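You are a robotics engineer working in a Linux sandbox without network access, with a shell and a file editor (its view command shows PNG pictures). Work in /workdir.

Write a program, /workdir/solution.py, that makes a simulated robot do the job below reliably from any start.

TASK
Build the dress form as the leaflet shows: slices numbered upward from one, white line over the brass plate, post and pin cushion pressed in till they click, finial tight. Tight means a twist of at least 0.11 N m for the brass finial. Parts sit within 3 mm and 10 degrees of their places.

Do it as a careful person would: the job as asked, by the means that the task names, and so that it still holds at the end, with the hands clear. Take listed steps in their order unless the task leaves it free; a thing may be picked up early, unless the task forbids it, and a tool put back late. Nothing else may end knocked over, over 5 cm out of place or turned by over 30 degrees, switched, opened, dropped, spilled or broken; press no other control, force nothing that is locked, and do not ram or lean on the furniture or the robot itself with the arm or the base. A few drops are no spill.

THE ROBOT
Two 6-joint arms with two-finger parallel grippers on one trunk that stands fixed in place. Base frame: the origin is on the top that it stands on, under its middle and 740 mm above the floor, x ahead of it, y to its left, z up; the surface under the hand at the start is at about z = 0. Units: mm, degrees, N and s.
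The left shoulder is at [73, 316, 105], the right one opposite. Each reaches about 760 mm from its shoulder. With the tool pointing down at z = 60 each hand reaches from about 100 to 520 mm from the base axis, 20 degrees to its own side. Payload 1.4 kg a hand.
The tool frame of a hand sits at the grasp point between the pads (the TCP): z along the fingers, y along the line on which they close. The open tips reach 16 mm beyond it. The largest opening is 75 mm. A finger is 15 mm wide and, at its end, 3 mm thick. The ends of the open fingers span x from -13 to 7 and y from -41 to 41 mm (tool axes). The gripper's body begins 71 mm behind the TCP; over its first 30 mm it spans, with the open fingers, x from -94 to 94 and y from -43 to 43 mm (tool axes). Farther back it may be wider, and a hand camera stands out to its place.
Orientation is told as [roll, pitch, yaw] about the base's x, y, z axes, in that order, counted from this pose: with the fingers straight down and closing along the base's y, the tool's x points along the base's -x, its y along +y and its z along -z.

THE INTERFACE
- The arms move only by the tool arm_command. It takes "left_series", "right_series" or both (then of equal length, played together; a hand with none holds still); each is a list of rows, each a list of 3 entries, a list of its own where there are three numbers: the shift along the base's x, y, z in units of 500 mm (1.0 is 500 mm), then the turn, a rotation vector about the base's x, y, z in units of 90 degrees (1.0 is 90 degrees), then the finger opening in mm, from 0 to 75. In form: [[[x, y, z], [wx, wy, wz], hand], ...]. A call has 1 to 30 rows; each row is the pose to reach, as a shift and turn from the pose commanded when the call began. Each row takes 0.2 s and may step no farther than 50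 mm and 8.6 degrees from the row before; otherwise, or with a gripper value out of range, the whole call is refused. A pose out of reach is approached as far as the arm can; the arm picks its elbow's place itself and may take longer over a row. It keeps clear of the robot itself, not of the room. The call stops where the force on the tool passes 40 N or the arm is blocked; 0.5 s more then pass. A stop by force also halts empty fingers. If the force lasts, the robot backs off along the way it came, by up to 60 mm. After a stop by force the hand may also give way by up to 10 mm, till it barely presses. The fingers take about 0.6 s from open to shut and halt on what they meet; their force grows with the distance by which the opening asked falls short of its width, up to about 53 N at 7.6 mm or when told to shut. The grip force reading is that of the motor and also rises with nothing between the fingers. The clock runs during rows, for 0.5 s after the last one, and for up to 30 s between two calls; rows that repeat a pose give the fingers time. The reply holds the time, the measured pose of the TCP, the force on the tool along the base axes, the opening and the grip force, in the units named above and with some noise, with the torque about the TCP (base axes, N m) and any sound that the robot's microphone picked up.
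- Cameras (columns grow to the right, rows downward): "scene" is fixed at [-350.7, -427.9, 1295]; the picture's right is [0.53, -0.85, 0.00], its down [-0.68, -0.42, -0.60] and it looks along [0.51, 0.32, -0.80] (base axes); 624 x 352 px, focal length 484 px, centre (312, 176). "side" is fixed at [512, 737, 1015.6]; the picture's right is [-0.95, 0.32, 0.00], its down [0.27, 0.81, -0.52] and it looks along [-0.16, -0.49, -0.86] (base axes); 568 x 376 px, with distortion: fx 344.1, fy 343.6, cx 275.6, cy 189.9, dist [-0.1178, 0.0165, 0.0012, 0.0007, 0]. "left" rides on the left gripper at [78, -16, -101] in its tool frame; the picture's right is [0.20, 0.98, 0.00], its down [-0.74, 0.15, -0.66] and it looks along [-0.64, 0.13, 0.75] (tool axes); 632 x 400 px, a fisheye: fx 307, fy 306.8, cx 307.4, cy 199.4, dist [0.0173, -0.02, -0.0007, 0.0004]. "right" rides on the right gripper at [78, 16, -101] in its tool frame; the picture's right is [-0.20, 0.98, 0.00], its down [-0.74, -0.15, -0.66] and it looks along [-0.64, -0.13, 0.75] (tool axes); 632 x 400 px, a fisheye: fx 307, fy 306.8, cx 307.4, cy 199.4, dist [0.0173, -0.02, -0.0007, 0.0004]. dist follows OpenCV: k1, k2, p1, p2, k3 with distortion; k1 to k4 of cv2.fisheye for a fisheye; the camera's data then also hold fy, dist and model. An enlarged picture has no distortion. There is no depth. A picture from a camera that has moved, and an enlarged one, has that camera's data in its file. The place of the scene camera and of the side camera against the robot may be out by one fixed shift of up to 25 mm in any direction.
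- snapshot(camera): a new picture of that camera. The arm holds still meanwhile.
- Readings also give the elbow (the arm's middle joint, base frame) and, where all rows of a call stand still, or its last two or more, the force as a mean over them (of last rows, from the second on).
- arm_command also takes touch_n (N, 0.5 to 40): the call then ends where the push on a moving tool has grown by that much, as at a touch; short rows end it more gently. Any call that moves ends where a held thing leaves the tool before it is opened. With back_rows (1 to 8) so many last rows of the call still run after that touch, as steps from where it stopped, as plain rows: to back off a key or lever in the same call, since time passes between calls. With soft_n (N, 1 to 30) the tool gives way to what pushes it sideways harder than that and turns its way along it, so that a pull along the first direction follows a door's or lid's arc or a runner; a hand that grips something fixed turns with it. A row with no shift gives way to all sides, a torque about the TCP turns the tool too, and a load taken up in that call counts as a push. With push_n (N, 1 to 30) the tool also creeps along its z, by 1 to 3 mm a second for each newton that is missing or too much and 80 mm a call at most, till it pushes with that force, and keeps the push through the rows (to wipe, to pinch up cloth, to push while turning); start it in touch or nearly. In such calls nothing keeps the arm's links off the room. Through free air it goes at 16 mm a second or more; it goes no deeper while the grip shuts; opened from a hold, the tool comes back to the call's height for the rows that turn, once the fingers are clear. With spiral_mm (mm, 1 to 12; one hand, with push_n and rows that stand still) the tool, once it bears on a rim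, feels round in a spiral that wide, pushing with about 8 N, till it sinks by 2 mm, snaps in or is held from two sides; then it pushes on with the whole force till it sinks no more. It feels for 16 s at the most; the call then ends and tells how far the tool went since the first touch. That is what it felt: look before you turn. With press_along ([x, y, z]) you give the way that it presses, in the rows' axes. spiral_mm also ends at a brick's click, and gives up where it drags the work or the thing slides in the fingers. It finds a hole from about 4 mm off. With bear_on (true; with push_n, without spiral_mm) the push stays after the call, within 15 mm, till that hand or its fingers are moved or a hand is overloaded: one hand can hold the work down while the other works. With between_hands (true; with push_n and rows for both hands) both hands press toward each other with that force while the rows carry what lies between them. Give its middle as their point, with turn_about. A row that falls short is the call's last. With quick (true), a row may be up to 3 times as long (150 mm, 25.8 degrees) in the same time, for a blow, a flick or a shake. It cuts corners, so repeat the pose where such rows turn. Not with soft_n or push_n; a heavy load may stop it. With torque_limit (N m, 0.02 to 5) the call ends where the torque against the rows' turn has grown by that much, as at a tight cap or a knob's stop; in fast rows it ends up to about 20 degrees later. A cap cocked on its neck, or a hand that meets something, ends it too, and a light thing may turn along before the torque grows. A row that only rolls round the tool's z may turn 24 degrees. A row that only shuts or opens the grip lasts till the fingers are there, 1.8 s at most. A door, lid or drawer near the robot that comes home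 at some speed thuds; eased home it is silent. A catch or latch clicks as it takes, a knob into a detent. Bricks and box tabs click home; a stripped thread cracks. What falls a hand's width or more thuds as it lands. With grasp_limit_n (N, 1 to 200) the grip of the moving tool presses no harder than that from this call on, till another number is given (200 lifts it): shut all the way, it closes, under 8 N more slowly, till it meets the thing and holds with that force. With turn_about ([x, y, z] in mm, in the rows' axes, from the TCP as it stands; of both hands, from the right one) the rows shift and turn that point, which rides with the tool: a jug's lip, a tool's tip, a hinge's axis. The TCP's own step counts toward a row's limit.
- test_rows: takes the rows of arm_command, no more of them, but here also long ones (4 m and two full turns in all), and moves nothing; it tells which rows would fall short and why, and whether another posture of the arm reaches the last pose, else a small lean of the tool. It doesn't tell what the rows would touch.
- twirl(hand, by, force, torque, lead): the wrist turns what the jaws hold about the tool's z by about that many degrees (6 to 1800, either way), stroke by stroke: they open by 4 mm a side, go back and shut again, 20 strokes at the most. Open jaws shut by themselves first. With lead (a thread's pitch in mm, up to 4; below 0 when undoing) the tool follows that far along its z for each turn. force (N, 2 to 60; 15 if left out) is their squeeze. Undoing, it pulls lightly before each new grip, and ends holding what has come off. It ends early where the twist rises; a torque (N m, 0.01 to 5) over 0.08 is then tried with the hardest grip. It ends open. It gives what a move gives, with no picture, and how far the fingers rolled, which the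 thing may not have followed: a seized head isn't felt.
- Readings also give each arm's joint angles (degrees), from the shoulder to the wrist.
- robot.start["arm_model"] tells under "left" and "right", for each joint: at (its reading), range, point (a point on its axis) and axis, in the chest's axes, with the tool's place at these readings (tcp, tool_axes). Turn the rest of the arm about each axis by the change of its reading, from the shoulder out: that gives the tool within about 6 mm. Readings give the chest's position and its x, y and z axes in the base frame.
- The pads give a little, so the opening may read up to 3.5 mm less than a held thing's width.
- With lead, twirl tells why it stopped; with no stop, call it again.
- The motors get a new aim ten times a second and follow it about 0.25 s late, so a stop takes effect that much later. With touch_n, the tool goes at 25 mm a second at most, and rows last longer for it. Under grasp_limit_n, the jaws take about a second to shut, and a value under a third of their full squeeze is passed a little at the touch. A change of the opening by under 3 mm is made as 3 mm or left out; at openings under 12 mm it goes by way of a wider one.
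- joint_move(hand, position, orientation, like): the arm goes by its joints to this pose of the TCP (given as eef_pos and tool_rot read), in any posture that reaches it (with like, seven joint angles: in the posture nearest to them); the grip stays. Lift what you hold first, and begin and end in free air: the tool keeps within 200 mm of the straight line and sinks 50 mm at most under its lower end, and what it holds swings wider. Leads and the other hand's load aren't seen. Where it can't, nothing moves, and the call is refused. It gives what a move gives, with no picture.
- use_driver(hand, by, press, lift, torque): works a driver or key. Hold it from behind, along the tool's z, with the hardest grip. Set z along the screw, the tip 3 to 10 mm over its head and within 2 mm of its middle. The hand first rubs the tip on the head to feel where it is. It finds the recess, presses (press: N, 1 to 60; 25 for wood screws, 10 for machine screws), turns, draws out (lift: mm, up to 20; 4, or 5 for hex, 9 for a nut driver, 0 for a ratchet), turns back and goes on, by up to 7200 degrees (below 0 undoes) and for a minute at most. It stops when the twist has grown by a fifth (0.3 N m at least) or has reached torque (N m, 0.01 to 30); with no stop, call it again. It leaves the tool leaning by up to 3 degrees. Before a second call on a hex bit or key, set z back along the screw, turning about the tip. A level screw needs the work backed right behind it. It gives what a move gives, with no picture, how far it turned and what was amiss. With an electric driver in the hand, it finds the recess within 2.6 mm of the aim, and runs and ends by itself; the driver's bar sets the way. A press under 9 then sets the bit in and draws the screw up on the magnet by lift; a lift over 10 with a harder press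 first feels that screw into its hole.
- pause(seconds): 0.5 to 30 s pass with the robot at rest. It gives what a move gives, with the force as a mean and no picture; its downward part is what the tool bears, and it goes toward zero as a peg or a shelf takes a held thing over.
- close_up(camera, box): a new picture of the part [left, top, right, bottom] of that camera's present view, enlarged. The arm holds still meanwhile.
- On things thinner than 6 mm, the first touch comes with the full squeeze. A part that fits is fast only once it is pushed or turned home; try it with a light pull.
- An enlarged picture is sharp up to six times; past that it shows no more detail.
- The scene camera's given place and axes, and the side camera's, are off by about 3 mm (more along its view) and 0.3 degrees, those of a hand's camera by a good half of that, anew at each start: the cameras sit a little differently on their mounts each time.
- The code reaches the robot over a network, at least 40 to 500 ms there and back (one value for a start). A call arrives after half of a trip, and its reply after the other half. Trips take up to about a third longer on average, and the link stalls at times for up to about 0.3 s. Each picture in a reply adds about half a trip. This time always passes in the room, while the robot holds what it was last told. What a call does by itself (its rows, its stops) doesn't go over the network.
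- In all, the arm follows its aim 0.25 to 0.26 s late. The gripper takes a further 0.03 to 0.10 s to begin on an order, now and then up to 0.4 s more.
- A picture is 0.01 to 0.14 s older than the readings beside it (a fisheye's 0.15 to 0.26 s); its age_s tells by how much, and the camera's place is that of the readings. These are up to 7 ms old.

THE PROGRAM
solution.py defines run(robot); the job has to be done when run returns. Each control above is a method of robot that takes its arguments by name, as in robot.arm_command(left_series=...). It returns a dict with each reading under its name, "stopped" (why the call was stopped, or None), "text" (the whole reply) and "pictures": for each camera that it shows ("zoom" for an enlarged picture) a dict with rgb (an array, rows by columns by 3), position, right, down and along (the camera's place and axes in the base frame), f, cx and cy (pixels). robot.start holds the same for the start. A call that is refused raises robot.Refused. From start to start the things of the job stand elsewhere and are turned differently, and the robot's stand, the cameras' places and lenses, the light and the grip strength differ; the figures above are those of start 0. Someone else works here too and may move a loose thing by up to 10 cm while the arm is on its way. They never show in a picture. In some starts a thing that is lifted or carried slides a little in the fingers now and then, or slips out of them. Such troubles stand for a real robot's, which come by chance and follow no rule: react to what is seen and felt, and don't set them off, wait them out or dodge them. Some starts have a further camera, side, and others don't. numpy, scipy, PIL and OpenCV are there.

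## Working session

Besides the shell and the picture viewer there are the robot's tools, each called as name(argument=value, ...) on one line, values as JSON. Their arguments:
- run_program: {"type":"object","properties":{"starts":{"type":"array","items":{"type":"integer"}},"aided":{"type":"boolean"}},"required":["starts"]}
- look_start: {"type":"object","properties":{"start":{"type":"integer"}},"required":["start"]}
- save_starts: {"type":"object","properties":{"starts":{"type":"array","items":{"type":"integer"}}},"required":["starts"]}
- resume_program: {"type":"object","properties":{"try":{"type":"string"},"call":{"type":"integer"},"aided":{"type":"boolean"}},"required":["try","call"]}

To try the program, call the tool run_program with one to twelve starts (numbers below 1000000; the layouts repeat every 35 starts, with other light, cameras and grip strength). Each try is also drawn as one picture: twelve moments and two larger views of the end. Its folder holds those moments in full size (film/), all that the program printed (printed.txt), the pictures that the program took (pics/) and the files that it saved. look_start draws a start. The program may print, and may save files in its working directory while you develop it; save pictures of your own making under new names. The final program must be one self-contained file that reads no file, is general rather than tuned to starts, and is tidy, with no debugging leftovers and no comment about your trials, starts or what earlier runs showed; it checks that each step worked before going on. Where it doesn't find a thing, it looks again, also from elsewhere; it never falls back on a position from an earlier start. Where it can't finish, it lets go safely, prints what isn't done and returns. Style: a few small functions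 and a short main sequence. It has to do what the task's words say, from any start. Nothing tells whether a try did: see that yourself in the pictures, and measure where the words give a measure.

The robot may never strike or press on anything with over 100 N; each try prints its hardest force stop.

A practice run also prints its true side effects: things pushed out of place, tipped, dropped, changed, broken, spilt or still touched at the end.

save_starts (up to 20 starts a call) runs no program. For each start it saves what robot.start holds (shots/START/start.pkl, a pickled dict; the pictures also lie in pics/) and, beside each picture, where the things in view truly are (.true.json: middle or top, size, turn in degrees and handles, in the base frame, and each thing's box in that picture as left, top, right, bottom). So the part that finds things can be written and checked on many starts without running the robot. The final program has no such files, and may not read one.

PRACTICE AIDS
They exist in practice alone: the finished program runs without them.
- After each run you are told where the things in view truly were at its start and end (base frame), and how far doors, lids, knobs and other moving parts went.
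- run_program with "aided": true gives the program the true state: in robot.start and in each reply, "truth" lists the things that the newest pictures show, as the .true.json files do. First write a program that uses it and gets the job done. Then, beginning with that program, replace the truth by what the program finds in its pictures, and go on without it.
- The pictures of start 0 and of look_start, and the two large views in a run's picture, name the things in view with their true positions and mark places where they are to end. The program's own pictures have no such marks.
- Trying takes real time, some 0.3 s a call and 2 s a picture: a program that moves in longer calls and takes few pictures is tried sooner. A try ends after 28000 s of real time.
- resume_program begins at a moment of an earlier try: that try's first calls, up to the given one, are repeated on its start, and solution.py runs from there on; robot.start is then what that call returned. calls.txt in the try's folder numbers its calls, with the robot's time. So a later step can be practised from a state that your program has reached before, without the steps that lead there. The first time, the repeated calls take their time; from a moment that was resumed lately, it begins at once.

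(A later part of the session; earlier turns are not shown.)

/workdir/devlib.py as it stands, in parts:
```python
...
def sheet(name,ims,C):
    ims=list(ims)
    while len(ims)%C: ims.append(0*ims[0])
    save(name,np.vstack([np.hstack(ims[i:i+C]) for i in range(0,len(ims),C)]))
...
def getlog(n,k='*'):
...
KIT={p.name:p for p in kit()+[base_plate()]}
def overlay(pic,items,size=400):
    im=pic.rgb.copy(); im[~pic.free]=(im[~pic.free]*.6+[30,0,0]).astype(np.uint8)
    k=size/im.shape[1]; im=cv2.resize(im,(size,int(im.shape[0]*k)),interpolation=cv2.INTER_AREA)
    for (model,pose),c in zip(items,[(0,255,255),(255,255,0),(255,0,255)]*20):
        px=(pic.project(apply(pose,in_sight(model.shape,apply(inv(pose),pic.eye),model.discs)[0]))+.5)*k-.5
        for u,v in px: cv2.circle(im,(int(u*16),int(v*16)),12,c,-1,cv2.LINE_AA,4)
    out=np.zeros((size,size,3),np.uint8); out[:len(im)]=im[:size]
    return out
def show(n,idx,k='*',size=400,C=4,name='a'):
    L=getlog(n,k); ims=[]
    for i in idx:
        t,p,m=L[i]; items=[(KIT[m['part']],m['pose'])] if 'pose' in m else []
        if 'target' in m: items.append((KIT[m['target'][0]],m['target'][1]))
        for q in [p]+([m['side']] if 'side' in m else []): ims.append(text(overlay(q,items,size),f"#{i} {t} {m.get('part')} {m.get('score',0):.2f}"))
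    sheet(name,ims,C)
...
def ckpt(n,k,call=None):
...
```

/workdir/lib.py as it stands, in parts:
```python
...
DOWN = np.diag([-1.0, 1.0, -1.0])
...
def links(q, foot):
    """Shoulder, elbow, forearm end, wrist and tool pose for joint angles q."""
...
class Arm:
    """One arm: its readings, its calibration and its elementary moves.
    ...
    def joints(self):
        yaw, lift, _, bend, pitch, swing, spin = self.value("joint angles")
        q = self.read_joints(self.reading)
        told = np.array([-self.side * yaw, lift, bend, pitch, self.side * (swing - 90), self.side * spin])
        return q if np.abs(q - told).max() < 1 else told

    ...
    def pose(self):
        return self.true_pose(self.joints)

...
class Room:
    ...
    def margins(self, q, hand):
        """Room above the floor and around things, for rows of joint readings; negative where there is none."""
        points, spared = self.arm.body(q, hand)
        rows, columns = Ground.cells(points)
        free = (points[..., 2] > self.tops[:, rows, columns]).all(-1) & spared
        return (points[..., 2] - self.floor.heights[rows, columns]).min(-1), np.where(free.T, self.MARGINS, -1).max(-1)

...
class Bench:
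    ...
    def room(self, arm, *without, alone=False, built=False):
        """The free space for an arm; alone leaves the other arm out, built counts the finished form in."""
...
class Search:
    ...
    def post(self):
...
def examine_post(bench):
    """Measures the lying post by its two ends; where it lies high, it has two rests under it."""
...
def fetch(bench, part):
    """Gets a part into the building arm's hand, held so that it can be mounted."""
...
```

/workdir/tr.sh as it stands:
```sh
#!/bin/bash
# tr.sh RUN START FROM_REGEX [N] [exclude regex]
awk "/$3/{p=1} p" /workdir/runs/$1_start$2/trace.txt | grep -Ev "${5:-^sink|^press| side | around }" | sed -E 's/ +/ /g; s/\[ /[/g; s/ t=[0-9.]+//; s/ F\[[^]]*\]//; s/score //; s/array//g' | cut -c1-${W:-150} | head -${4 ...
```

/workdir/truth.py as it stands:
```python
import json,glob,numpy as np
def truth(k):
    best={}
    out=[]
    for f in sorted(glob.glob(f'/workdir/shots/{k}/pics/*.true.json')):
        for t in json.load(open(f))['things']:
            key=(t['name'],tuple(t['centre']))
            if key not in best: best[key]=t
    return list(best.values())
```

run_program(starts=[2,4,7,8,9,13,16,18])

```text
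start 2: the program ran to its end; ended at 2249 s after 1265 calls; force stops 0; side effects: none; picture: runs/033_start2/film.png
truly, at the start (base frame, mm): brass collar middle [428.0, 210.0, 5.0], turned -32.0 degrees; turned stem middle [282.0, 7.0, 23.0], turned 167.0 degrees; blue body slice middle [572.0, -140.0, 7.0], turned 120.0 degrees; pink body slice middle [190.0, 295.0, 11.0], turned -115.0 degrees; yellow body slice middle [127.0, 104.0, 7.0], turned 26.0 degrees; green body slice middle [367.0, 396.0, 15.0], turned 0.0 degrees; blue body slice middle [262.0, 489.0, 15.0], turned 0.0 degrees; pink body slice middle [407.0, -265.0, 13.0], turned -157.0 degrees; yellow body slice middle [187.0, -21.0, 11.0], turned 26.0 degrees; green body slice middle [367.0, 495.0, 15.0], turned -180.0 degrees; blue body slice middle [367.0, -120.0, 15.0], turned 0.0 degrees; pink body slice middle [192.0, 398.0, 12.0], turned 176.0 degrees; yellow body slice middle [262.0, -210.0, 15.0], turned 180.0 degrees; green body slice middle [450.0, 82.0, 7.0], turned 162.0 degrees; linen neck middle [203.0, -124.0, 14.0], turned -123.0 degrees; neck ring middle [359.0, 263.0, 12.0], turned -92.0 degrees
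truly, at the end (base frame, mm): brass collar middle [330.0, 144.0, 36.0], turned -44.0 degrees; turned stem middle [330.0, 144.0, 56.0], turned -144.0 degrees; blue body slice middle [332.0, 146.0, 77.0], turned -38.0 degrees; pink body slice middle [332.0, 146.0, 90.0], turned -41.0 degrees; yellow body slice middle [331.0, 145.0, 103.0], turned -40.0 degrees; green body slice middle [331.0, 145.0, 116.0], turned -42.0 degrees; blue body slice middle [330.0, 143.0, 129.0], turned -41.0 degrees; pink body slice middle [329.0, 143.0, 142.0], turned -42.0 degrees; yellow body slice middle [329.0, 143.0, 155.0], turned -42.0 degrees; green body slice middle [327.0, 140.0, 168.0], turned -41.0 degrees; blue body slice middle [328.0, 141.0, 180.0], turned -41.0 degrees; pink body slice middle [328.0, 141.0, 193.0], turned -41.0 degrees; yellow body slice middle [330.0, 144.0, 206.0], turned -42.0 degrees; green body slice middle [331.0, 144.0, 219.0], turned -41.0 degrees; linen neck middle [330.0, 144.0, 235.0], turned 12.0 degrees; neck ring middle [331.0, 144.0, 248.0], turned -95.0 degrees
The dress form is built.

start 4: the program ran to its end; ended at 2544 s after 1417 calls; force stops 0; side effects: none; picture: runs/033_start4/film.png
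truly, at the start (base frame, mm): brass collar middle [657.0, 420.0, 5.0], turned 52.0 degrees; turned stem middle [257.0, -6.0, 23.0], turned -145.0 degrees; blue body slice middle [616.0, -196.0, 7.0], turned 73.0 degrees; pink body slice middle [306.0, 297.0, 15.0], turned 8.0 degrees; yellow body slice middle [456.0, 96.0, 7.0], turned 84.0 degrees; green body slice middle [367.0, 396.0, 15.0], turned 0.0 degrees; blue body slice middle [262.0, 490.0, 15.0], turned 0.0 degrees; pink body slice middle [426.0, -282.0, 11.0], turned 50.0 degrees; yellow body slice middle [199.0, 94.0, 7.0], turned 164.0 degrees; green body slice middle [367.0, 495.0, 15.0], turned 180.0 degrees; blue body slice middle [367.0, -120.0, 15.0], turned 0.0 degrees; pink body slice middle [165.0, 544.0, 7.0], turned 94.0 degrees; yellow body slice middle [262.0, -210.0, 15.0], turned -180.0 degrees; green body slice middle [176.0, 217.0, 7.0], turned -101.0 degrees; linen neck middle [458.0, 209.0, 9.0], turned -90.0 degrees; neck ring middle [470.0, 544.0, 11.0], turned 104.0 degrees
truly, at the end (base frame, mm): brass collar middle [342.0, 154.0, 36.0], turned 37.0 degrees; turned stem middle [342.0, 154.0, 56.0], turned -63.0 degrees; blue body slice middle [343.0, 155.0, 77.0], turned -47.0 degrees; pink body slice middle [343.0, 155.0, 90.0], turned -47.0 degrees; yellow body slice middle [343.0, 155.0, 103.0], turned -47.0 degrees; green body slice middle [342.0, 154.0, 116.0], turned -47.0 degrees; blue body slice middle [341.0, 154.0, 129.0], turned -47.0 degrees; pink body slice middle [340.0, 153.0, 142.0], turned -47.0 degrees; yellow body slice middle [340.0, 152.0, 155.0], turned -47.0 degrees; green body slice middle [338.0, 151.0, 168.0], turned -48.0 degrees; blue body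 slice middle [338.0, 151.0, 180.0], turned -48.0 degrees; pink body slice middle [339.0, 152.0, 193.0], turned -47.0 degrees; yellow body slice middle [342.0, 154.0, 206.0], turned -47.0 degrees; green body slice middle [342.0, 155.0, 219.0], turned -47.0 degrees; linen neck middle [342.0, 155.0, 235.0], turned -97.0 degrees; neck ring middle [342.0, 155.0, 248.0], turned 11.0 degrees
Trying again: the fingers missed the collar
Trying again: the finial is not on the tip
Giving up, as the finial is nowhere to be seen. Not mounted: finial

start 7: the program ran to its end; ended at 459 s after 195 calls; force stops 0; side effects: none; picture: runs/033_start7/film.png
truly, at the start (base frame, mm): brass collar middle [538.0, 668.0, 5.0], turned 155.0 degrees; turned stem middle [650.0, 98.0, 15.0], turned -31.0 degrees; blue body slice middle [193.0, 227.0, 12.0], turned 162.0 degrees; pink body slice middle [462.0, 492.0, 7.0], turned -179.0 degrees; yellow body slice middle [432.0, 269.0, 15.0], turned 102.0 degrees; green body slice middle [367.0, 696.0, 15.0], turned 0.0 degrees; blue body slice middle [244.0, 918.0, 7.0], turned 60.0 degrees; pink body slice middle [359.0, 266.0, 15.0], turned -84.0 degrees; yellow body slice middle [145.0, 415.0, 7.0], turned -136.0 degrees; green body slice middle [367.0, 795.0, 15.0], turned 180.0 degrees; blue body slice middle [367.0, 180.0, 15.0], turned 0.0 degrees; pink body slice middle [127.0, 586.0, 7.0], turned 49.0 degrees; yellow body slice middle [262.0, 90.0, 15.0], turned 180.0 degrees; green body slice middle [285.0, 612.0, 15.0], turned -67.0 degrees; linen neck middle [489.0, 374.0, 9.0], turned -136.0 degrees; neck ring middle [451.0, 864.0, 4.0], turned 94.0 degrees
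truly, at the end (base frame, mm): brass collar middle [538.0, 668.0, 5.0], turned 155.0 degrees; turned stem middle [650.0, 98.0, 15.0], turned -31.0 degrees; blue body slice middle [193.0, 227.0, 12.0], turned 162.0 degrees; pink body slice middle [161.0, -15.0, 7.0], turned 51.0 degrees; yellow body slice middle [432.0, 269.0, 15.0], turned 102.0 degrees; green body slice middle [367.0, 696.0, 15.0], turned 0.0 degrees; blue body slice middle [244.0, 918.0, 7.0], turned 60.0 degrees; pink body slice middle [359.0, 266.0, 15.0], turned -84.0 degrees; yellow body slice middle [145.0, 415.0, 7.0], turned -136.0 degrees; green body slice middle [367.0, 795.0, 15.0], turned 180.0 degrees; blue body slice middle [367.0, 180.0, 15.0], turned 0.0 degrees; pink body slice middle [127.0, 586.0, 7.0], turned 49.0 degrees; yellow body slice middle [262.0, 90.0, 15.0], turned 180.0 degrees; green body slice middle [285.0, 612.0, 15.0], turned -67.0 degrees; linen neck middle [489.0, 374.0, 9.0], turned -136.0 degrees; neck ring middle [451.0, 864.0, 4.0], turned 94.0 degrees
Trying again: the left arm was stopped on its way: out of reach
Trying again: the left arm was stopped on its way: out of reach
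Trying again: the left arm was stopped on its way: out of reach
Trying again: the left arm was stopped on its way: out of reach
Trying again: the left arm was stopped on its way: out of reach
Trying again: the left arm was stopped on its way: out of reach
Trying again: the left arm was stopped on its way: out of reach
Giving up, as it went wrong 7 times. Not mounted: post, collar, stem, slice 1, slice 2, slice 3, slice 4, slice 5, slice 6, slice 7, slice 8, slice 9, slice 10, slice 11, slice 12, neck, neck ring, finial

start 8: the program ran to its end; ended at 2866 s after 1507 calls; force stops 0; side effects: none; picture: runs/033_start8/film.png
truly, at the start (base frame, mm): brass collar middle [625.0, 427.0, 5.0], turned 140.0 degrees; turned stem middle [543.0, -125.0, 17.0], turned -142.0 degrees; blue body slice middle [183.0, -130.0, 11.0], turned 157.0 degrees; pink body slice middle [185.0, 531.0, 11.0], turned -139.0 degrees; yellow body slice middle [319.0, -6.0, 15.0], turned 0.0 degrees; green body slice middle [367.0, 396.0, 15.0], turned 0.0 degrees; blue body slice middle [366.0, 606.0, 7.0], turned 152.0 degrees; pink body slice middle [457.0, 32.0, 14.0], turned 71.0 degrees; yellow body slice middle [143.0, 80.0, 7.0], turned -109.0 degrees; green body slice middle [367.0, 495.0, 15.0], turned 180.0 degrees; blue body slice middle [367.0, -120.0, 15.0], turned 0.0 degrees; pink body slice middle [181.0, 193.0, 7.0], turned -155.0 degrees; yellow body slice middle [262.0, -210.0, 15.0], turned -180.0 degrees; green body slice middle [462.0, 156.0, 7.0], turned 35.0 degrees; linen neck middle [637.0, -95.0, 9.0], turned 117.0 degrees; neck ring middle [539.0, 583.0, 4.0], turned 43.0 degrees
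truly, at the end (base frame, mm): brass collar middle [338.0, 144.0, 36.0], turned 146.0 degrees; turned stem middle [338.0, 144.0, 56.0], turned 175.0 degrees; blue body slice middle [340.0, 146.0, 77.0], turned -49.0 degrees; pink body slice middle [339.0, 146.0, 90.0], turned -47.0 degrees; yellow body slice middle [339.0, 146.0, 103.0], turned -50.0 degrees; green body slice middle [339.0, 145.0, 116.0], turned -50.0 degrees; blue body slice middle [337.0, 144.0, 129.0], turned -49.0 degrees; pink body slice middle [336.0, 143.0, 142.0], turned -49.0 degrees; yellow body slice middle [336.0, 143.0, 155.0], turned -50.0 degrees; green body slice middle [334.0, 141.0, 168.0], turned -50.0 degrees; blue body slice middle [335.0, 142.0, 180.0], turned -50.0 degrees; pink body slice middle [335.0, 142.0, 193.0], turned -50.0 degrees; yellow body slice middle [338.0, 145.0, 206.0], turned -49.0 degrees; green body slice middle [339.0, 145.0, 219.0], turned -49.0 degrees; linen neck middle [338.0, 145.0, 235.0], turned -135.0 degrees; neck ring middle [338.0, 145.0, 248.0], turned -27.0 degrees
Trying again: the fingers missed the finial
Trying again: the finial is not on the tip
Giving up, as the finial is nowhere to be seen. Not mounted: finial

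start 9: the program ran to its end; ended at 1314 s after 799 calls; force stops 0; side effects: none; picture: runs/033_start9/film.png
truly, at the start (base frame, mm): brass collar middle [496.0, 231.0, 13.0], turned 174.0 degrees; turned stem middle [463.0, -145.0, 15.0], turned 36.0 degrees; blue body slice middle [262.0, -413.0, 15.0], turned 0.0 degrees; pink body slice middle [157.0, 41.0, 7.0], turned -167.0 degrees; yellow body slice middle [462.0, -421.0, 15.0], turned 60.0 degrees; green body slice middle [367.0, 96.0, 15.0], turned 0.0 degrees; blue body slice middle [191.0, -106.0, 7.0], turned 138.0 degrees; pink body slice middle [367.0, -548.0, 15.0], turned 131.0 degrees; yellow body slice middle [318.0, -336.0, 15.0], turned -148.0 degrees; green body slice middle [367.0, 195.0, 15.0], turned 180.0 degrees; blue body slice middle [367.0, -420.0, 15.0], turned 0.0 degrees; pink body slice middle [640.0, 151.0, 7.0], turned -153.0 degrees; yellow body slice middle [262.0, -510.0, 15.0], turned -180.0 degrees; green body slice middle [367.0, 20.0, 15.0], turned -21.0 degrees; linen neck middle [564.0, -515.0, 9.0], turned -59.0 degrees; neck ring middle [241.0, 231.0, 12.0], turned -147.0 degrees
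truly, at the end (base frame, mm): brass collar middle [324.0, -156.0, 37.0], turned 132.0 degrees; turned stem middle [324.0, -156.0, 56.0], turned 17.0 degrees; blue body slice middle [325.0, -158.0, 77.0], turned -141.0 degrees; pink body slice middle [326.0, -158.0, 90.0], turned -141.0 degrees; yellow body slice middle [325.0, -158.0, 103.0], turned -141.0 degrees; green body slice middle [325.0, -157.0, 116.0], turned -141.0 degrees; blue body slice middle [324.0, -156.0, 129.0], turned -141.0 degrees; pink body slice middle [323.0, -156.0, 142.0], turned -141.0 degrees; yellow body slice middle [323.0, -155.0, 155.0], turned -141.0 degrees; green body slice middle [367.0, 195.0, 15.0], turned 180.0 degrees; blue body slice middle [367.0, -420.0, 15.0], turned 0.0 degrees; pink body slice middle [640.0, 151.0, 7.0], turned -153.0 degrees; yellow body slice middle [262.0, -510.0, 15.0], turned -180.0 degrees; green body slice middle [367.0, 20.0, 15.0], turned -21.0 degrees; linen neck middle [564.0, -515.0, 9.0], turned -59.0 degrees; neck ring middle [241.0, 231.0, 12.0], turned -147.0 degrees
Trying again: no room for the right arm
Trying again: no room for the right arm
Trying again: no room for the right arm
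Trying again: no room for the right arm
Trying again: no room for the right arm
Trying again: no room for the right arm
Trying again: no room for the right arm
Giving up, as it went wrong 7 times. Not mounted: slice 8, slice 9, slice 10, slice 11, slice 12, neck, neck ring, finial

start 13: the program ran to its end; ended at 2862 s after 1475 calls; force stops 0; side effects: none; picture: runs/033_start13/film.png
truly, at the start (base frame, mm): brass collar middle [357.0, 799.0, 5.0], turned 2.0 degrees; turned stem middle [456.0, 109.0, 23.0], turned -44.0 degrees; blue body slice middle [269.0, 133.0, 15.0], turned -179.0 degrees; pink body slice middle [141.0, 412.0, 7.0], turned 153.0 degrees; yellow body slice middle [367.0, 182.0, 15.0], turned 0.0 degrees; green body slice middle [367.0, 596.0, 15.0], turned 0.0 degrees; blue body slice middle [262.0, 690.0, 15.0], turned 0.0 degrees; pink body slice middle [480.0, -74.0, 12.0], turned 69.0 degrees; yellow body slice middle [167.0, 252.0, 7.0], turned 113.0 degrees; green body slice middle [367.0, 695.0, 15.0], turned 180.0 degrees; blue body slice middle [367.0, 80.0, 15.0], turned 0.0 degrees; pink body slice middle [460.0, 799.0, 7.0], turned 158.0 degrees; yellow body slice middle [262.0, -10.0, 15.0], turned -180.0 degrees; green body slice middle [461.0, 259.0, 11.0], turned -73.0 degrees; linen neck middle [575.0, 16.0, 9.0], turned -139.0 degrees; neck ring middle [471.0, 373.0, 4.0], turned 160.0 degrees
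truly, at the end (base frame, mm): brass collar middle [336.0, 332.0, 36.0], turned -15.0 degrees; turned stem middle [336.0, 332.0, 56.0], turned -51.0 degrees; blue body slice middle [336.0, 330.0, 77.0], turned -169.0 degrees; pink body slice middle [336.0, 330.0, 90.0], turned -167.0 degrees; yellow body slice middle [336.0, 330.0, 103.0], turned -168.0 degrees; green body slice middle [336.0, 331.0, 116.0], turned -169.0 degrees; blue body slice middle [336.0, 333.0, 129.0], turned -169.0 degrees; pink body slice middle [335.0, 334.0, 142.0], turned -168.0 degrees; yellow body slice middle [336.0, 334.0, 155.0], turned -168.0 degrees; green body slice middle [335.0, 337.0, 168.0], turned -169.0 degrees; blue body slice middle [335.0, 337.0, 180.0], turned -169.0 degrees; pink body slice middle [335.0, 336.0, 193.0], turned -169.0 degrees; yellow body slice middle [336.0, 332.0, 206.0], turned -169.0 degrees; green body slice middle [336.0, 331.0, 219.0], turned -169.0 degrees; linen neck middle [336.0, 332.0, 235.0], turned -118.0 degrees; neck ring middle [336.0, 332.0, 248.0], turned -155.0 degrees
Trying again: the slice 10 slipped out of the fingers
Trying again: the slice 12 slipped out of the fingers
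Trying again: the finial is not on the tip
Giving up, as the base is nowhere to be seen. Not mounted: finial

start 16: the program did not end by itself; ended at 181 s after 73 calls; force stops 0; side effects: none; picture: runs/033_start16/film.png
truly, at the start (base frame, mm): brass collar middle [189.0, 510.0, 5.0], turned 22.0 degrees; turned stem middle [463.0, 149.0, 23.0], turned 113.0 degrees; blue body slice middle [148.0, 419.0, 7.0], turned 123.0 degrees; pink body slice middle [451.0, 372.0, 7.0], turned -178.0 degrees; yellow body slice middle [454.0, 489.0, 7.0], turned 167.0 degrees; green body slice middle [367.0, 696.0, 15.0], turned 0.0 degrees; blue body slice middle [37.0, 725.0, 7.0], turned 15.0 degrees; pink body slice middle [393.0, 19.0, 11.0], turned 115.0 degrees; yellow body slice middle [252.0, 191.0, 15.0], turned -85.0 degrees; green body slice middle [367.0, 795.0, 15.0], turned 180.0 degrees; blue body slice middle [367.0, 180.0, 15.0], turned 0.0 degrees; pink body slice middle [222.0, 686.0, 15.0], turned -18.0 degrees; yellow body slice middle [262.0, 90.0, 15.0], turned -180.0 degrees; green body slice middle [367.0, 610.0, 15.0], turned -165.0 degrees; linen neck middle [627.0, 137.0, 9.0], turned 121.0 degrees; neck ring middle [325.0, 897.0, 4.0], turned -165.0 degrees
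truly, at the end (base frame, mm): brass collar middle [189.0, 510.0, 5.0], turned 22.0 degrees; turned stem middle [463.0, 149.0, 23.0], turned 113.0 degrees; blue body slice middle [148.0, 419.0, 7.0], turned 123.0 degrees; pink body slice middle [451.0, 372.0, 7.0], turned -178.0 degrees; yellow body slice middle [454.0, 489.0, 7.0], turned 167.0 degrees; green body slice middle [367.0, 696.0, 15.0], turned 0.0 degrees; blue body slice middle [37.0, 725.0, 7.0], turned 15.0 degrees; pink body slice middle [393.0, 19.0, 11.0], turned 115.0 degrees; yellow body slice middle [252.0, 191.0, 15.0], turned -85.0 degrees; green body slice middle [367.0, 795.0, 15.0], turned 180.0 degrees; blue body slice middle [367.0, 180.0, 15.0], turned 0.0 degrees; pink body slice middle [222.0, 686.0, 15.0], turned -18.0 degrees; yellow body slice middle [262.0, 90.0, 15.0], turned -180.0 degrees; green body slice middle [367.0, 610.0, 15.0], turned -165.0 degrees; linen neck middle [627.0, 137.0, 9.0], turned 121.0 degrees; neck ring middle [325.0, 897.0, 4.0], turned -165.0 degrees

start 18: the program ran to its end; ended at 1313 s after 595 calls; force stops 0; side effects: none; picture: runs/033_start18/film.png
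truly, at the start (base frame, mm): brass collar middle [490.0, 543.0, 13.0], turned -109.0 degrees; turned stem middle [354.0, -91.0, 15.0], turned -17.0 degrees; blue body slice middle [214.0, 152.0, 15.0], turned -37.0 degrees; pink body slice middle [159.0, 373.0, 7.0], turned 172.0 degrees; yellow body slice middle [457.0, 293.0, 7.0], turned 129.0 degrees; green body slice middle [367.0, 596.0, 15.0], turned 0.0 degrees; blue body slice middle [262.0, 689.0, 15.0], turned 0.0 degrees; pink body slice middle [116.0, -57.0, 7.0], turned -2.0 degrees; yellow body slice middle [446.0, -58.0, 15.0], turned 175.0 degrees; green body slice middle [367.0, 695.0, 15.0], turned 180.0 degrees; blue body slice middle [367.0, 80.0, 15.0], turned 0.0 degrees; pink body slice middle [255.0, 606.0, 15.0], turned -78.0 degrees; yellow body slice middle [262.0, -10.0, 15.0], turned -180.0 degrees; green body slice middle [386.0, 497.0, 15.0], turned 70.0 degrees; linen neck middle [384.0, 143.0, 17.0], turned -166.0 degrees; neck ring middle [530.0, 801.0, 4.0], turned 177.0 degrees
truly, at the end (base frame, mm): brass collar middle [488.0, 547.0, 22.0], turned -177.0 degrees; turned stem middle [354.0, -91.0, 15.0], turned -17.0 degrees; blue body slice middle [214.0, 152.0, 15.0], turned -37.0 degrees; pink body slice middle [121.0, 493.0, 7.0], turned -170.0 degrees; yellow body slice middle [463.0, 287.0, 7.0], turned 134.0 degrees; green body slice middle [367.0, 596.0, 15.0], turned 0.0 degrees; blue body slice middle [262.0, 690.0, 15.0], turned 0.0 degrees; pink body slice middle [116.0, -57.0, 7.0], turned -2.0 degrees; yellow body slice middle [446.0, -58.0, 15.0], turned 175.0 degrees; green body slice middle [367.0, 695.0, 15.0], turned -180.0 degrees; blue body slice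 middle [367.0, 80.0, 15.0], turned 0.0 degrees; pink body slice middle [255.0, 606.0, 15.0], turned -78.0 degrees; yellow body slice middle [262.0, -10.0, 15.0], turned 180.0 degrees; green body slice middle [386.0, 497.0, 15.0], turned 70.0 degrees; linen neck middle [472.0, 182.0, 17.0], turned -166.0 degrees; neck ring middle [530.0, 801.0, 4.0], turned 177.0 degrees
Trying again: a pose is out of the left arm's reach
Trying again: the collar cannot be held steady over its place
Trying again: the collar is not where it was
Giving up, as the collar is nowhere to be seen. Not mounted: collar, stem, slice 1, slice 2, slice 3, slice 4, slice 5, slice 6, slice 7, slice 8, slice 9, slice 10, slice 11, slice 12, neck, neck ring, finial
```

```bash
cd /workdir; free -m | head -2; ls runs/033_start16; cat runs/033_start16/printed.txt | tail -5; tail -3 runs/033_start16/trace.txt | cut -c1-150; for k in 4 8 13; do echo "--- $k"; grep -n "finial finial" runs/033_start$k/trace.txt | tail -4 | sed -E 's/ +/ /g' | cut -c1-120; grep -c "^swing" runs/033_start$k/trace.txt; grep -A3 "FAILED the finial is not" runs/033_start$k/trace.txt | cut -c1-120; done
```

```text
               total        used        free      shared  buff/cache   available
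Mem:            3984         345        3553          13         315        3639
calls.txt
film
film.png
pics
printed.txt
solution.py
trace.txt
== survey {'part': (), 'cpu': 1}
boards [0.59, 0.47, 0.17, 0.13] {}
leaflet [248. -11.  15.] {}
--- 4
579:#218 finial finial score 0.82 at [322.9 147.3 256.1] lean 0 moved [ 0. -0.4 -0.2] [-0. -0. 0.]
582:#219 finial finial score 0.83 at [322.9 147.2 255.8] lean 0 moved [-0. -0.2 -0.3] [-0. -0. 0.]
585:#220 finial finial score 0.79 at [323. 147.1 255.3] lean 0 moved [ 0.1 -0.1 -0.4] [-0.1 -0. 0. ]
588:#221 finial finial score 0.39 at [325.1 147.7 255.2] lean 0 moved [ 2.1 0.6 -0.1] [-0. 0. -0.]
21
FAILED the finial is not on the tip {}
#222 base base score 0.92 at [329.4 149.9   9.2] lean 0 moved [4.9 0.2 0.8] [-0.  -0.1 -4.9]
#223 around base score 0.00
#224 around base score 0.00
--- 8
647:#251 finial finial score 0.73 at [322.3 142.9 255.7] lean 0 moved [ 0.1 0.3 -0.5] [-0.1 -0. -0. ]
650:#252 finial finial score 0.83 at [322.4 143.1 255.8] lean 0 moved [0.1 0.1 0.1] [-0. -0. 0.]
653:#253 finial finial score 0.77 at [322.6 143.1 255.6] lean 0 moved [ 0.2 0.1 -0.2] [-0.1 -0. 0. ]
657:#254 finial finial score 0.28 at [323.1 143.4 255.1] lean 0 moved [ 0.6 0.3 -0.5] [-0. 0. 0.]
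21
FAILED the finial is not on the tip {}
#255 base base score 0.88 at [332.1 146.    8.6] lean 0 moved [8.7 0.9 0.9] [ 0.  -0.  -7.8]
#256 around base score 0.00
#257 around base score 0.00
--- 13
658:#267 finial finial score 0.74 at [331.9 312. 256.1] lean 0 moved [-0.1 -0.1 -0.3] [-0. -0. -0.]
661:#268 finial finial score 0.70 at [331.7 311.6 255.8] lean 0 moved [-0.2 -0.3 -0.3] [-0. -0. 0.]
664:#269 finial finial score 0.73 at [331.8 311.4 255.3] lean 0 moved [ 0.1 -0.2 -0.5] [-0. -0. -0.]
668:#270 finial finial score 0.30 at [332.1 311.7 254.9] lean 0 moved [ 0.2 0.2 -0.5] [-0. -0. -0.]
21
FAILED the finial is not on the tip {}
#271 base base score 0.32 at [339.1 321.6   6.7] lean 0 moved [7.2 4.6 0.1] [ 0.  -0.  -3.3]
#272 around base score 0.00
#273 around base score 0.00
```

```bash
cd /workdir && export OMP_NUM_THREADS=1 OPENBLAS_NUM_THREADS=1; for k in 2 4 8 13; do echo "--- $k"; grep -E "^swing|^gap" runs/033_start$k/trace.txt | tail -6 | sed -E 's/ +/ /g; s/ t=[0-9.]+//' | cut -c1-150; done; python3 -c "
from devlib import *
ims=[]
for k,i in ((4,220),(4,221),(8,254),(13,271)):
    t,p,m=getlog(33,k)[i]; ims.append(overlay(p,[(KIT[m['part']],m['pose'])],360))
sheet('a',ims,4)"
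```

```text
--- 2
swing left [321.8 147.3 271.6] F[-1.1 0.7 1.4] gap 22.7 a=-51.9 T0=[-1. 0. 1.] T=[ 7. -2. 2.] stopped=None
gap 3.4 {}
swing left [320.6 147.6 271.8] F[0.5 0.3 0.6] gap 23.0 a=-40.1 T0=[-3. 3. -3.] T=[ 2. -5. -21.] stopped=stopped in row 17 (left hand): the torque grew
gap 3.1 {}
swing left [318.1 140.9 271.9] F[0.3 0.6 0. ] gap 23.0 a=50.9 T0=[-5. 0. -8.] T=[ 6. 3. -21.] stopped=stopped in row 2 (left hand): the torque grew by
gap 3.1 {}
--- 4
gap 3.9 {}
swing left [321.5 153.8 272.4] F[-1.6 3.9 2.4] gap 23.0 a=-51.1 T0=[-4. -5. 2.] T=[-5. 3. -1.] stopped=None
gap 3.1 {}
swing left [321.3 154.1 271.5] F[-1.4 2.6 1.2] gap 22.7 a=-51.3 T0=[-1. -5. 2.] T=[-7. -5. 7.] stopped=None
gap 2.8 {}
swing left [325.8 155.6 270.8] F[-0.4 3.3 1.3] gap 23.0 a=-50.6 T0=[-14. -12. 0.] T=[-2. -1. 5.] stopped=None
--- 8
gap 4.0 {}
swing left [321.9 149.8 271.9] F[-1.4 2.2 0. ] gap 22.8 a=-51.8 T0=[-2. -1. 1.] T=[ -8. -14. 2.] stopped=None
gap 3.7 {}
swing left [322.5 150.3 272.5] F[-1.6 1.1 -0.3] gap 23.1 a=-51.2 T0=[ 0. -4. 1.] T=[ -3. -12. 5.] stopped=None
gap 3.4 {}
swing left [328.7 151.7 273.6] F[1. 1.5 0. ] gap 23.1 a=-50.4 T0=[-2. -4. 4.] T=[ -9. 16. -13.] stopped=stopped in row 19 (left hand): the torque grew
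--- 13
gap 4.1 {}
swing left [329.7 316.4 272.8] F[-3.4 1.1 1.8] gap 23.0 a=-51.2 T0=[-8. -7. 3.] T=[15. -9. 1.] stopped=None
gap 3.7 {}
swing left [328.3 316.3 272.1] F[-3.5 0.3 1.7] gap 22.6 a=-52.2 T0=[-2. -5. 1.] T=[ 12. -14. -3.] stopped=None
gap 3.4 {}
swing left [330.8 322.3 272.9] F[-2.1 1.9 0.3] gap 23.0 a=-44.5 T0=[1. 0. 5.] T=[ -3. -13. -4.] stopped=stopped in row 18 (left hand): the torque grew
```

View /workdir/v/a.png

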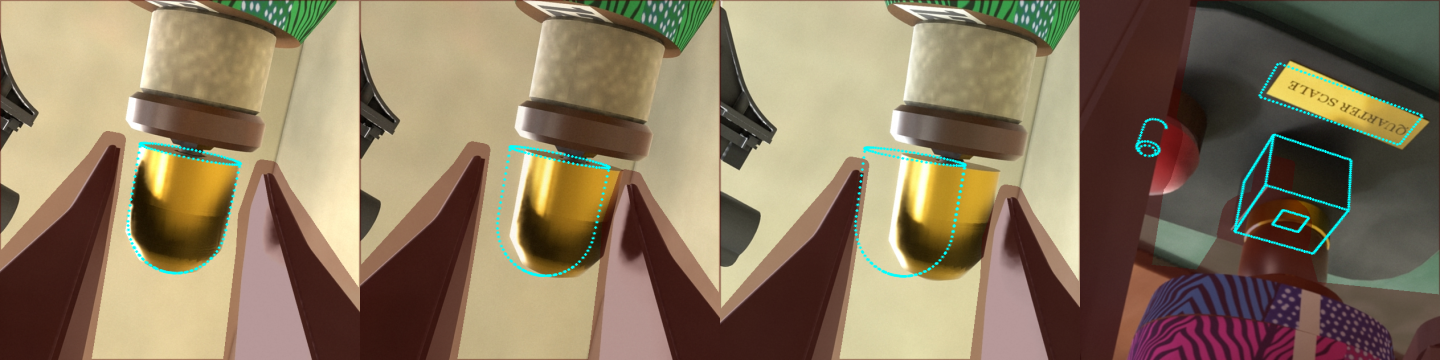

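```bash
cd /workdir; ./tr.sh 033 7 "mount .*post" 14; tail -12 runs/033_start7/calls.txt | cut -c1-200 | head -4; echo; ./tr.sh 033 9 "mount .*slice 8" 6; echo;  ./tr.sh 033 18 "mount .*post" 300 | grep -v "^at \|^gripped\|^error" | cut -c1-135 | sed -n '1,12p'; echo ...; ./tr.sh 033 18 "mount .*collar" 36 | cut -c1-135
```

```text
== mount {'part': 'post', 'cpu': 105}
FAILED the left arm was stopped on its way: out of reach {}
FAILED the left arm was stopped on its way: out of reach {}
FAILED the left arm was stopped on its way: out of reach {}
FAILED the left arm was stopped on its way: out of reach {}
FAILED the left arm was stopped on its way: out of reach {}
FAILED the left arm was stopped on its way: out of reach {}
FAILED the left arm was stopped on its way: out of reach {}
end left [204.1 338.8 189.5] gap 74.9 calls=195
184 428.2 s arm_command
185 430.9 s arm_command
186 433.5 s arm_command
187 436.1 s arm_command

== mount {'part': 'slice 8', 'cpu': 210}
fetch right [297.7 -169.3 233.1] gap 57.7 part=slice 8 cost=[5.6 0.1] tilt=50.0
FAILED no room for the right arm {}
#138 base base 0.81 at [320.4 -154.1 9.5] lean 0 moved [1.5 1.1 1.6] [0. -0.1 0.1]
fetch right [250.6 -145.3 85.3] gap 74.9 part=slice 8 cost=[5.6 0.1] tilt=50.0
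FAILED no room for the right arm {}

== mount {'part': 'post', 'cpu': 115}
#14 ends post 0.88 at [461.1 737.9 24.9] lean 90 moved [0. -0.2 0.3] [0. 0.2 -0. ]
tip [96. 12.] {}
fetch left [440.2 603.4 77.3] gap 74.9 part=post cost=[2.9 0.2] tilt=55.0
#15 look post 0.75 at [467.1 738.1 24.9] lean 90 moved [6. 0.2 0. ] [-0. 0. -0.1]
#16 held post 0.92 at [465.3 716.4 77.7] lean 90 moved [0.1 0. 1.4] [0.3 0.1 -0.1]
FAILED a pose is out of the left arm's reach {}
#17 held post 0.94 at [468. 721.4 82. ] lean 90 moved [-0.1 -0. -0.9] [-0.1 0. 0.1]
put left [470.3 606.4 34.4] gap 9.2 off=[0.3 0.3 -0.1]
#18 look post 0.68 at [470.3 738.2 25. ] lean 90 moved [3.2 0.1 0. ] [-0. 0. -0.]
#19 base base 0.83 at [317.2 324.2 9.5] lean 0 moved [-0.3 -1. 1. ] [-0. -0. -0.6]
#20 ends post 0.86 at [463.7 738. 25.1] lean 90 moved [-6.6 -0.2 0.1] [-0.1 0.1 0.1]
...
== mount {'part': 'collar', 'cpu': 133}
fetch left [252.6 302.3 189.4] gap 40.1 part=collar cost=[2. 0.] tilt=40.0
#37 look collar 0.68 at [462.6 558.1 8.1] lean 0 moved [1.1 1.4 1.2] [0.4 -0.9 0. ]
at left [462.9 552.9 25.1] gap 43.2 off=[0.3 -0.3 0.5]
gripped left [462.7 552.7 24.8] gap 29.0 want=30.0
#38 held collar 0.81 at [459. 535.3 59.3] lean 1 moved [0.1 0. -0.1] [-0.5 -0.2 0. ]
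#39 held collar 0.83 at [317.2 324.4 290.6] lean 1 moved [0.2 0.2 0.2] [0.1 0.1 -0. ]
#40 held collar 0.79 at [315.9 323.6 272.9] lean 0 moved [0.2 -0.1 0.3] [-0.1 -0.2 0. ]
#42 align collar 0.76 at [315.8 323.6 272.9] lean 0 moved [-0.1 -0. 0. ] [0.1 -0. 0. ] | post [315.8 324.6 7.8] 0.84
error left [309.9 323.1 289.2] gap 29.0 error=[1.1 -0.1 2.1] turn=[0.3 0. 0.1]
#43 held collar 0.73 at [314.9 325.6 269.2] lean 1 moved [-0.1 0.2 -0. ] [0. 0.1 -0. ]
#45 align collar 0.79 at [315.1 325.7 269.2] lean 1 moved [0.2 0.1 -0.1] [0. -0. -0.] | post [316.3 326. 7.3] 0.82
error left [309.2 325. 285.6] gap 29.0 error=[0.1 -1.3 -1.1] turn=[-0.5 -0. 0.2]
#46 held collar 0.81 at [316.2 325.9 269.6] lean 0 moved [-0.1 -0. -0.2] [0. -0.1 0. ]
#48 align collar 0.80 at [316.2 325.9 269.6] lean 0 moved [0. -0. -0.] [0. 0. 0.] | post [316.5 324.8 7.1] 0.80
error left [310.3 325.2 286.2] gap 29.0 error=[-1.1 -0.2 -0.5] turn=[-0. 0.1 0.3]
#49 held collar 0.78 at [316.7 324.6 270.7] lean 0 moved [0.1 0. 0.2] [-0. 0. -0.]
#51 align collar 0.65 at [315.4 324.4 271. ] lean 0 moved [-1.3 -0.2 0.4] [-0. 0.2 -0. ] | post [319.6 325.5 5.6] 0.64
error left [310.6 323.9 287.1] gap 29.0 error=[0.7 -4.4 2.5] turn=[-0.1 0. 0. ]
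#52 held collar 0.74 at [320.2 325.1 269.8] lean 0 moved [-0. -0. 0.] [0. -0. 0.]
#54 align collar 0.70 at [318.9 324.9 270.1] lean 0 moved [-1.3 -0.2 0.3] [-0.1 0.2 -0. ] | post [319.7 325.9 5.9] 0.62
error left [315.3 324.6 285.7] gap 29.0 error=[0.9 -1. 1.2] turn=[0.2 -0.1 -0.1]
STUCK left [315.5 325.3 270.7] gap 27.7 
#55 held collar 0.49 at [320.2 325.7 263.5] lean 13 moved [0.3 -0.3 -5.2] [1.8 -12.7 0.1]
error left [316.4 325.6 284.4] gap 27.7 error=[0.3 0.4 -5.3] turn=[12.8 0.7 0.2]
#56 held collar 0.50 at [320.5 326.1 268.9] lean 0 moved [0.4 0.1 -0. ] [0.1 -0.1 -0. ]
#58 align collar 0.51 at [320.4 326.2 268.9] lean 0 moved [-0.1 0.1 0. ] [0.1 0.1 -0. ] | post [317.2 325. 6.5] 0.83
error left [320.9 326.6 290.1] gap 27.7 error=[-0.9 3.3 -0.6] turn=[0.2 0.3 0.1]
#59 held collar 0.49 at [317.3 325.2 269.5] lean 0 moved [-0.1 -0.1 -0.3] [0.1 0. 0. ]
#61 align collar 0.48 at [317.2 325.2 269.6] lean 0 moved [-0.1 -0. 0.1] [0. 0.1 0. ] | post [317. 325.2 6.8] 0.84
error left [318. 325.7 291. ] gap 27.7 error=[0.1 0.2 -0.2] turn=[-0. 0.2 0.1]
wiggle left [319.1 326.3 271.1] gap 27.7 
STUCK left [318.9 326.3 269.9] gap 27.5 
#62 held collar 0.52 at [319.2 326.1 270.3] lean 10 moved [2.1 0.7 -0. ] [5. -8.7 0.8]
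#64 align collar 0.51 at [318.9 326.1 270.5] lean 10 moved [-0.3 -0. 0.2] [0.2 0.1 0. ] | post [316.8 325.7 6.9] 0.84
error left [317.9 326. 291.7] gap 27.5 error=[-0.2 2.2 0.5] turn=[9.1 4.2 0.9]
```

```bash
cd /workdir && export OMP_NUM_THREADS=1 OPENBLAS_NUM_THREADS=1; grep -E "^#(47|50|53) " runs/033_start18/trace.txt | cut -c1-130; ./tr.sh 033 18 "#64 align" 26 | cut -c1-130 | tail -16; python3 -c "
from devlib import *
show(33,[48,51,58],k=18,size=330,C=4)"
```

```text
#47 side collar score 0.35 at [315.9 325.9 268.5] lean 0 moved [-0.3  0.  -1.2] [ 0. -0. -0.]
#50 side collar score 0.44 at [315.6 324.8 268.6] lean 0 moved [-1.2  0.2 -2.1] [-0. -0. -0.]
#53 side collar score 0.38 at [319.1 325.3 268.7] lean 0 moved [-1.1  0.2 -1. ] [ 0. -0.  0.]
error left [327.8 328.1 290.7] gap 27.5 error=[-2. 13.6 -1. ] turn=[7.6 5.6 0.2]
#74 held collar 0.52 at [329.2 328.7 268.8] lean 9 moved [-0.1 0. -0.1] [0.1 0. 0. ]
#76 align collar 0.55 at [329.1 328.7 268.8] lean 9 moved [-0.1 -0. 0.1] [0.2 0.1 0. ] | post [315.9 325.4 6.8] 0.82
error left [327.8 328.1 290.8] gap 27.5 error=[-2. 13.4 -0.9] turn=[7.4 5.9 0.2]
#77 held collar 0.52 at [329.1 328.6 268.8] lean 10 moved [-0. -0. 0.] [0.1 0. 0. ]
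#79 align collar 0.50 at [329. 328.7 268.9] lean 10 moved [-0.1 0. 0. ] [0.1 0.1 0. ] | post [316. 325.4 6.8] 0.80
error left [327.8 328.1 290.8] gap 27.5 error=[-2. 13.3 -0.9] turn=[7.4 6.1 0.2]
FAILED the collar cannot be held steady over its place {}
#80 held collar 0.48 at [449. 545.8 67.9] lean 2 moved [0.3 0. 0.1] [0.2 -0.2 0.1]
put left [459.2 560.2 35.1] gap 27.5 off=[-2.2 0.4 -5. ]
#81 look collar 0.38 at [459.1 569.9 8.8] lean 1 moved [-3.4 11.8 0.6] [-0.7 -0.2 -0. ]
FAILED the collar is not where it was {}
#82 base base 0.79 at [317.2 324.1 9. ] lean 0 moved [1.2 -1.3 2.2] [-0. -0. 0.1]
#83 seat collar 0.21 at [320.4 322.4 31.5] lean 0 moved [3.2 -1.7 -0.6] [-0.1 0.1 -0. ]
#84 seat collar 0.27 at [316.3 324.5 256.8] lean 17 moved [-0.8 0.3 4.6] [-10.3 -13. 0.3]
found [463. 558. 0.] {}
```

View /workdir/v/a.png

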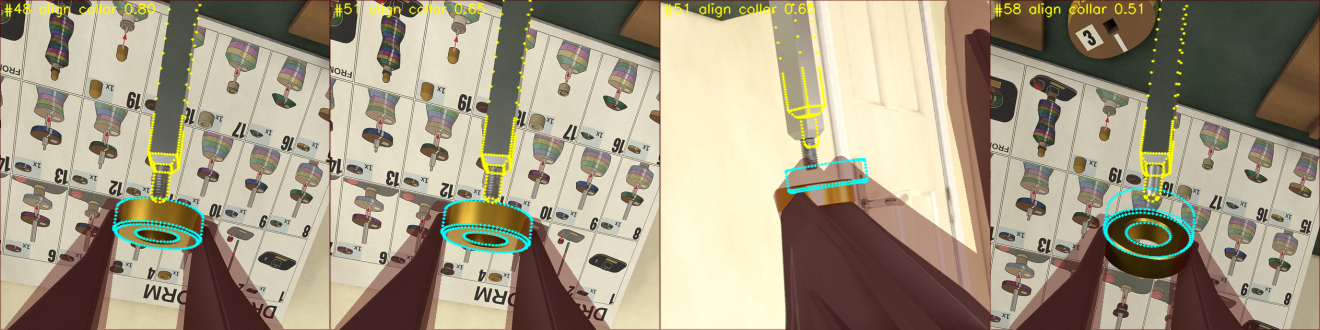

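```bash
cd /workdir && export OMP_NUM_THREADS=1 OPENBLAS_NUM_THREADS=1; cat > t_x.py <<'E'
from devlib import *
import lib
np.set_printoptions(suppress=True,precision=0,linewidth=200)
class Stop(Exception): pass
def play(self,joints,rest=0,**o):
    if len(joints)>1:
        print(self.name,'rows',len(joints)); 
        if self.name=='left':
            for q in joints[::2]: print('  ',q,links(q,self.foot)[-1][:3,3])
    q=self.aim=joints[-1]; T=links(q,self.foot)[-1]; a=self
    a.reply={**a.reply,a.name+'_eef_pos':T[:3,3],a.name+'_finger_gap':a.gap,a.name+'_tool_rot':Rotation.from_matrix(T[:3,:3]@DOWN).as_euler('xyz',degrees=True),a.name+'_joint angles':[-a.side*q[0],q[1],0,q[2],q[3],90+a.side*q[4],a.side*q[5]]}
def cu(*a): raise Stop
lib.Arm.play=play; lib.Arm.close_up=cu
b=ckpt(33,7); print(b.post.pose[:3,3],[a.joints for a in b.arms],[a.errors[:6] for a in b.arms])
try: examine_post(b)
except Stop: pass
b=ckpt(33,9); part=b.parts[11]
try: fetch(b,part)
except Stop: print('ok')
except Failed as f:
    import sys; tb=sys.exc_info()[2]
    while tb.tb_next: tb=tb.tb_next
    L=tb.tb_frame.f_locals; print(f,L['at_ends'],L['room'].margins(L['ends'],L['hand']),L['places'][1][:3,3],b.arms[0].pose[:3,3], b.room(b.arms[1],alone=True).margins(L['ends'],L['hand']))
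E
python3 t_x.py | cut -c1-170; grep -B7 -A1 "FAILED the slice" runs/033_start13/trace.txt | sed -E 's/ +/ /g; s/ t=[0-9.]+//' | grep -v side | cut -c1-140
```

```text
[511. 820.  26.] [array([ 18., -51., 159.,  22.,   4.,   2.]), array([54., 39., 61., 39., 31., 31.])] [array([-0.,  0., -1., -3., -2., -1.]), array([-1.,  0., -1., -0.,  
right rows 19
left rows 10
   [ 19. -47. 155.  24.   4.   2.] [272. 385.  76.]
   [ 23. -35. 138.  32.   5.   3.] [294. 411. 120.]
   [ 28. -17. 116.  43.   5.   5.] [328. 455. 165.]
   [33.  2. 92. 54.  6.  7.] [360. 513. 190.]
   [38. 18. 71. 64.  7.  8.] [379. 566. 191.]
   fetch <lib.Arm object at 0x7fe038f38050> {'part': 'slice 8', 'cost': (np.float64(5.609023354106357), np.float64(0.11929437656543819)), 'tilt': np.float64(50.0000000000
left rows 15
   [-56.   6.  61.  71.  -1.  -2.] [272. -15. 308.]
   [-48.   2.  67.  71.  -1.  -2.] [297.  35. 302.]
   [-38.  -4.  74.  72.  -0.  -1.] [314. 100. 292.]
   [-28. -11.  82.  73.   0.  -1.] [317. 167. 278.]
   [-16. -18.  91.  73.   1.  -1.] [303. 232. 260.]
   [ -4. -25. 100.  74.   1.  -1.] [273. 289. 237.]
   [  8. -33. 109.  75.   2.  -0.] [234. 330. 210.]
   [ 14. -36. 114.  76.   2.  -0.] [214. 344. 196.]
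no room for the right arm [ 4. -1.] (array([173.,  62.]), array([ 4., -1.])) [328. 177.  86.] [205. 339. 190.] (array([173.,  62.]), array([ 4., 22.]))
#155 look slice 10 score 0.99 at [331.1 520.2 8.2] lean 0 moved [1.1 0.2 0.2] [ 0. -0.3 0.4]
fetch left [296.1 507.3 86. ] F[ 0.3 0.4 -0.3] gap 42.5 part=slice 10 cost=[3.8 3.5] tilt=45.0
#156 look slice 10 score 1.01 at [330.4 519.7 8.4] lean 0 moved [-0.8 -0.5 0.2] [-0.4 0. 0.2]
at left [317.9 511.9 31.3] F[0.2 0. 0.5] gap 24.6 off=[1.1 1.1 0.4]
gripped left [318.4 511.4 31.3] F[-0.2 -0.4 0.9] gap 16.8 want=17.7
#157 held slice 10 score 0.85 at [309. 529.4 62.4] lean 1 moved [-0.1 -0.2 -0.5] [0.1 0.1 0.3]
!! call 802 [] stopped in row 8 (left hand): the held thing left the tool; the commanded pose is now the measured one
FAILED the slice 10 slipped out of the fingers {}
#158 base base score 0.66 at [332.5 315.3 8.2] lean 0 moved [ 1.1 -2. 1. ] [-0. -0. -0.3]
--
#195 look slice 12 score 1.00 at [327.8 98.9 8.6] lean 0 moved [-2.2 -1.1 0.6] [-0.1 0.4 -0.6]
fetch left [325.5 99.1 81.9] F[ 0.3 0.1 -0.7] gap 48.8 part=slice 12 cost=[4.8 4.4] tilt=45.0
#196 look slice 12 score 1.05 at [328.4 98.4 8.9] lean 0 moved [ 0.6 -0.5 0.3] [-0.4 -0.4 0.3]
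at left [340.9 101.2 32.6] F[-0.3 0.1 0.7] gap 17.9 off=[ 0.5 -0. -0.1]
gripped left [340.9 100.9 32.4] F[-0.1 1.1 2.6] gap 9.4 want=11.0
#197 held slice 12 score 0.83 at [333.3 120.2 62.2] lean 2 moved [-0.2 -0.4 -0.1] [ 0.5 0.8 -0.2]
!! call 940 ['heard: thud'] stopped in row 11 (left hand): the held thing left the tool; the commanded pose is now the measured one
FAILED the slice 12 slipped out of the fingers {}
#198 base base score 0.63 at [332.2 315.8 8.3] lean 0 moved [ 1.7 -1.1 0.9] [-0. -0. -0.2]
```

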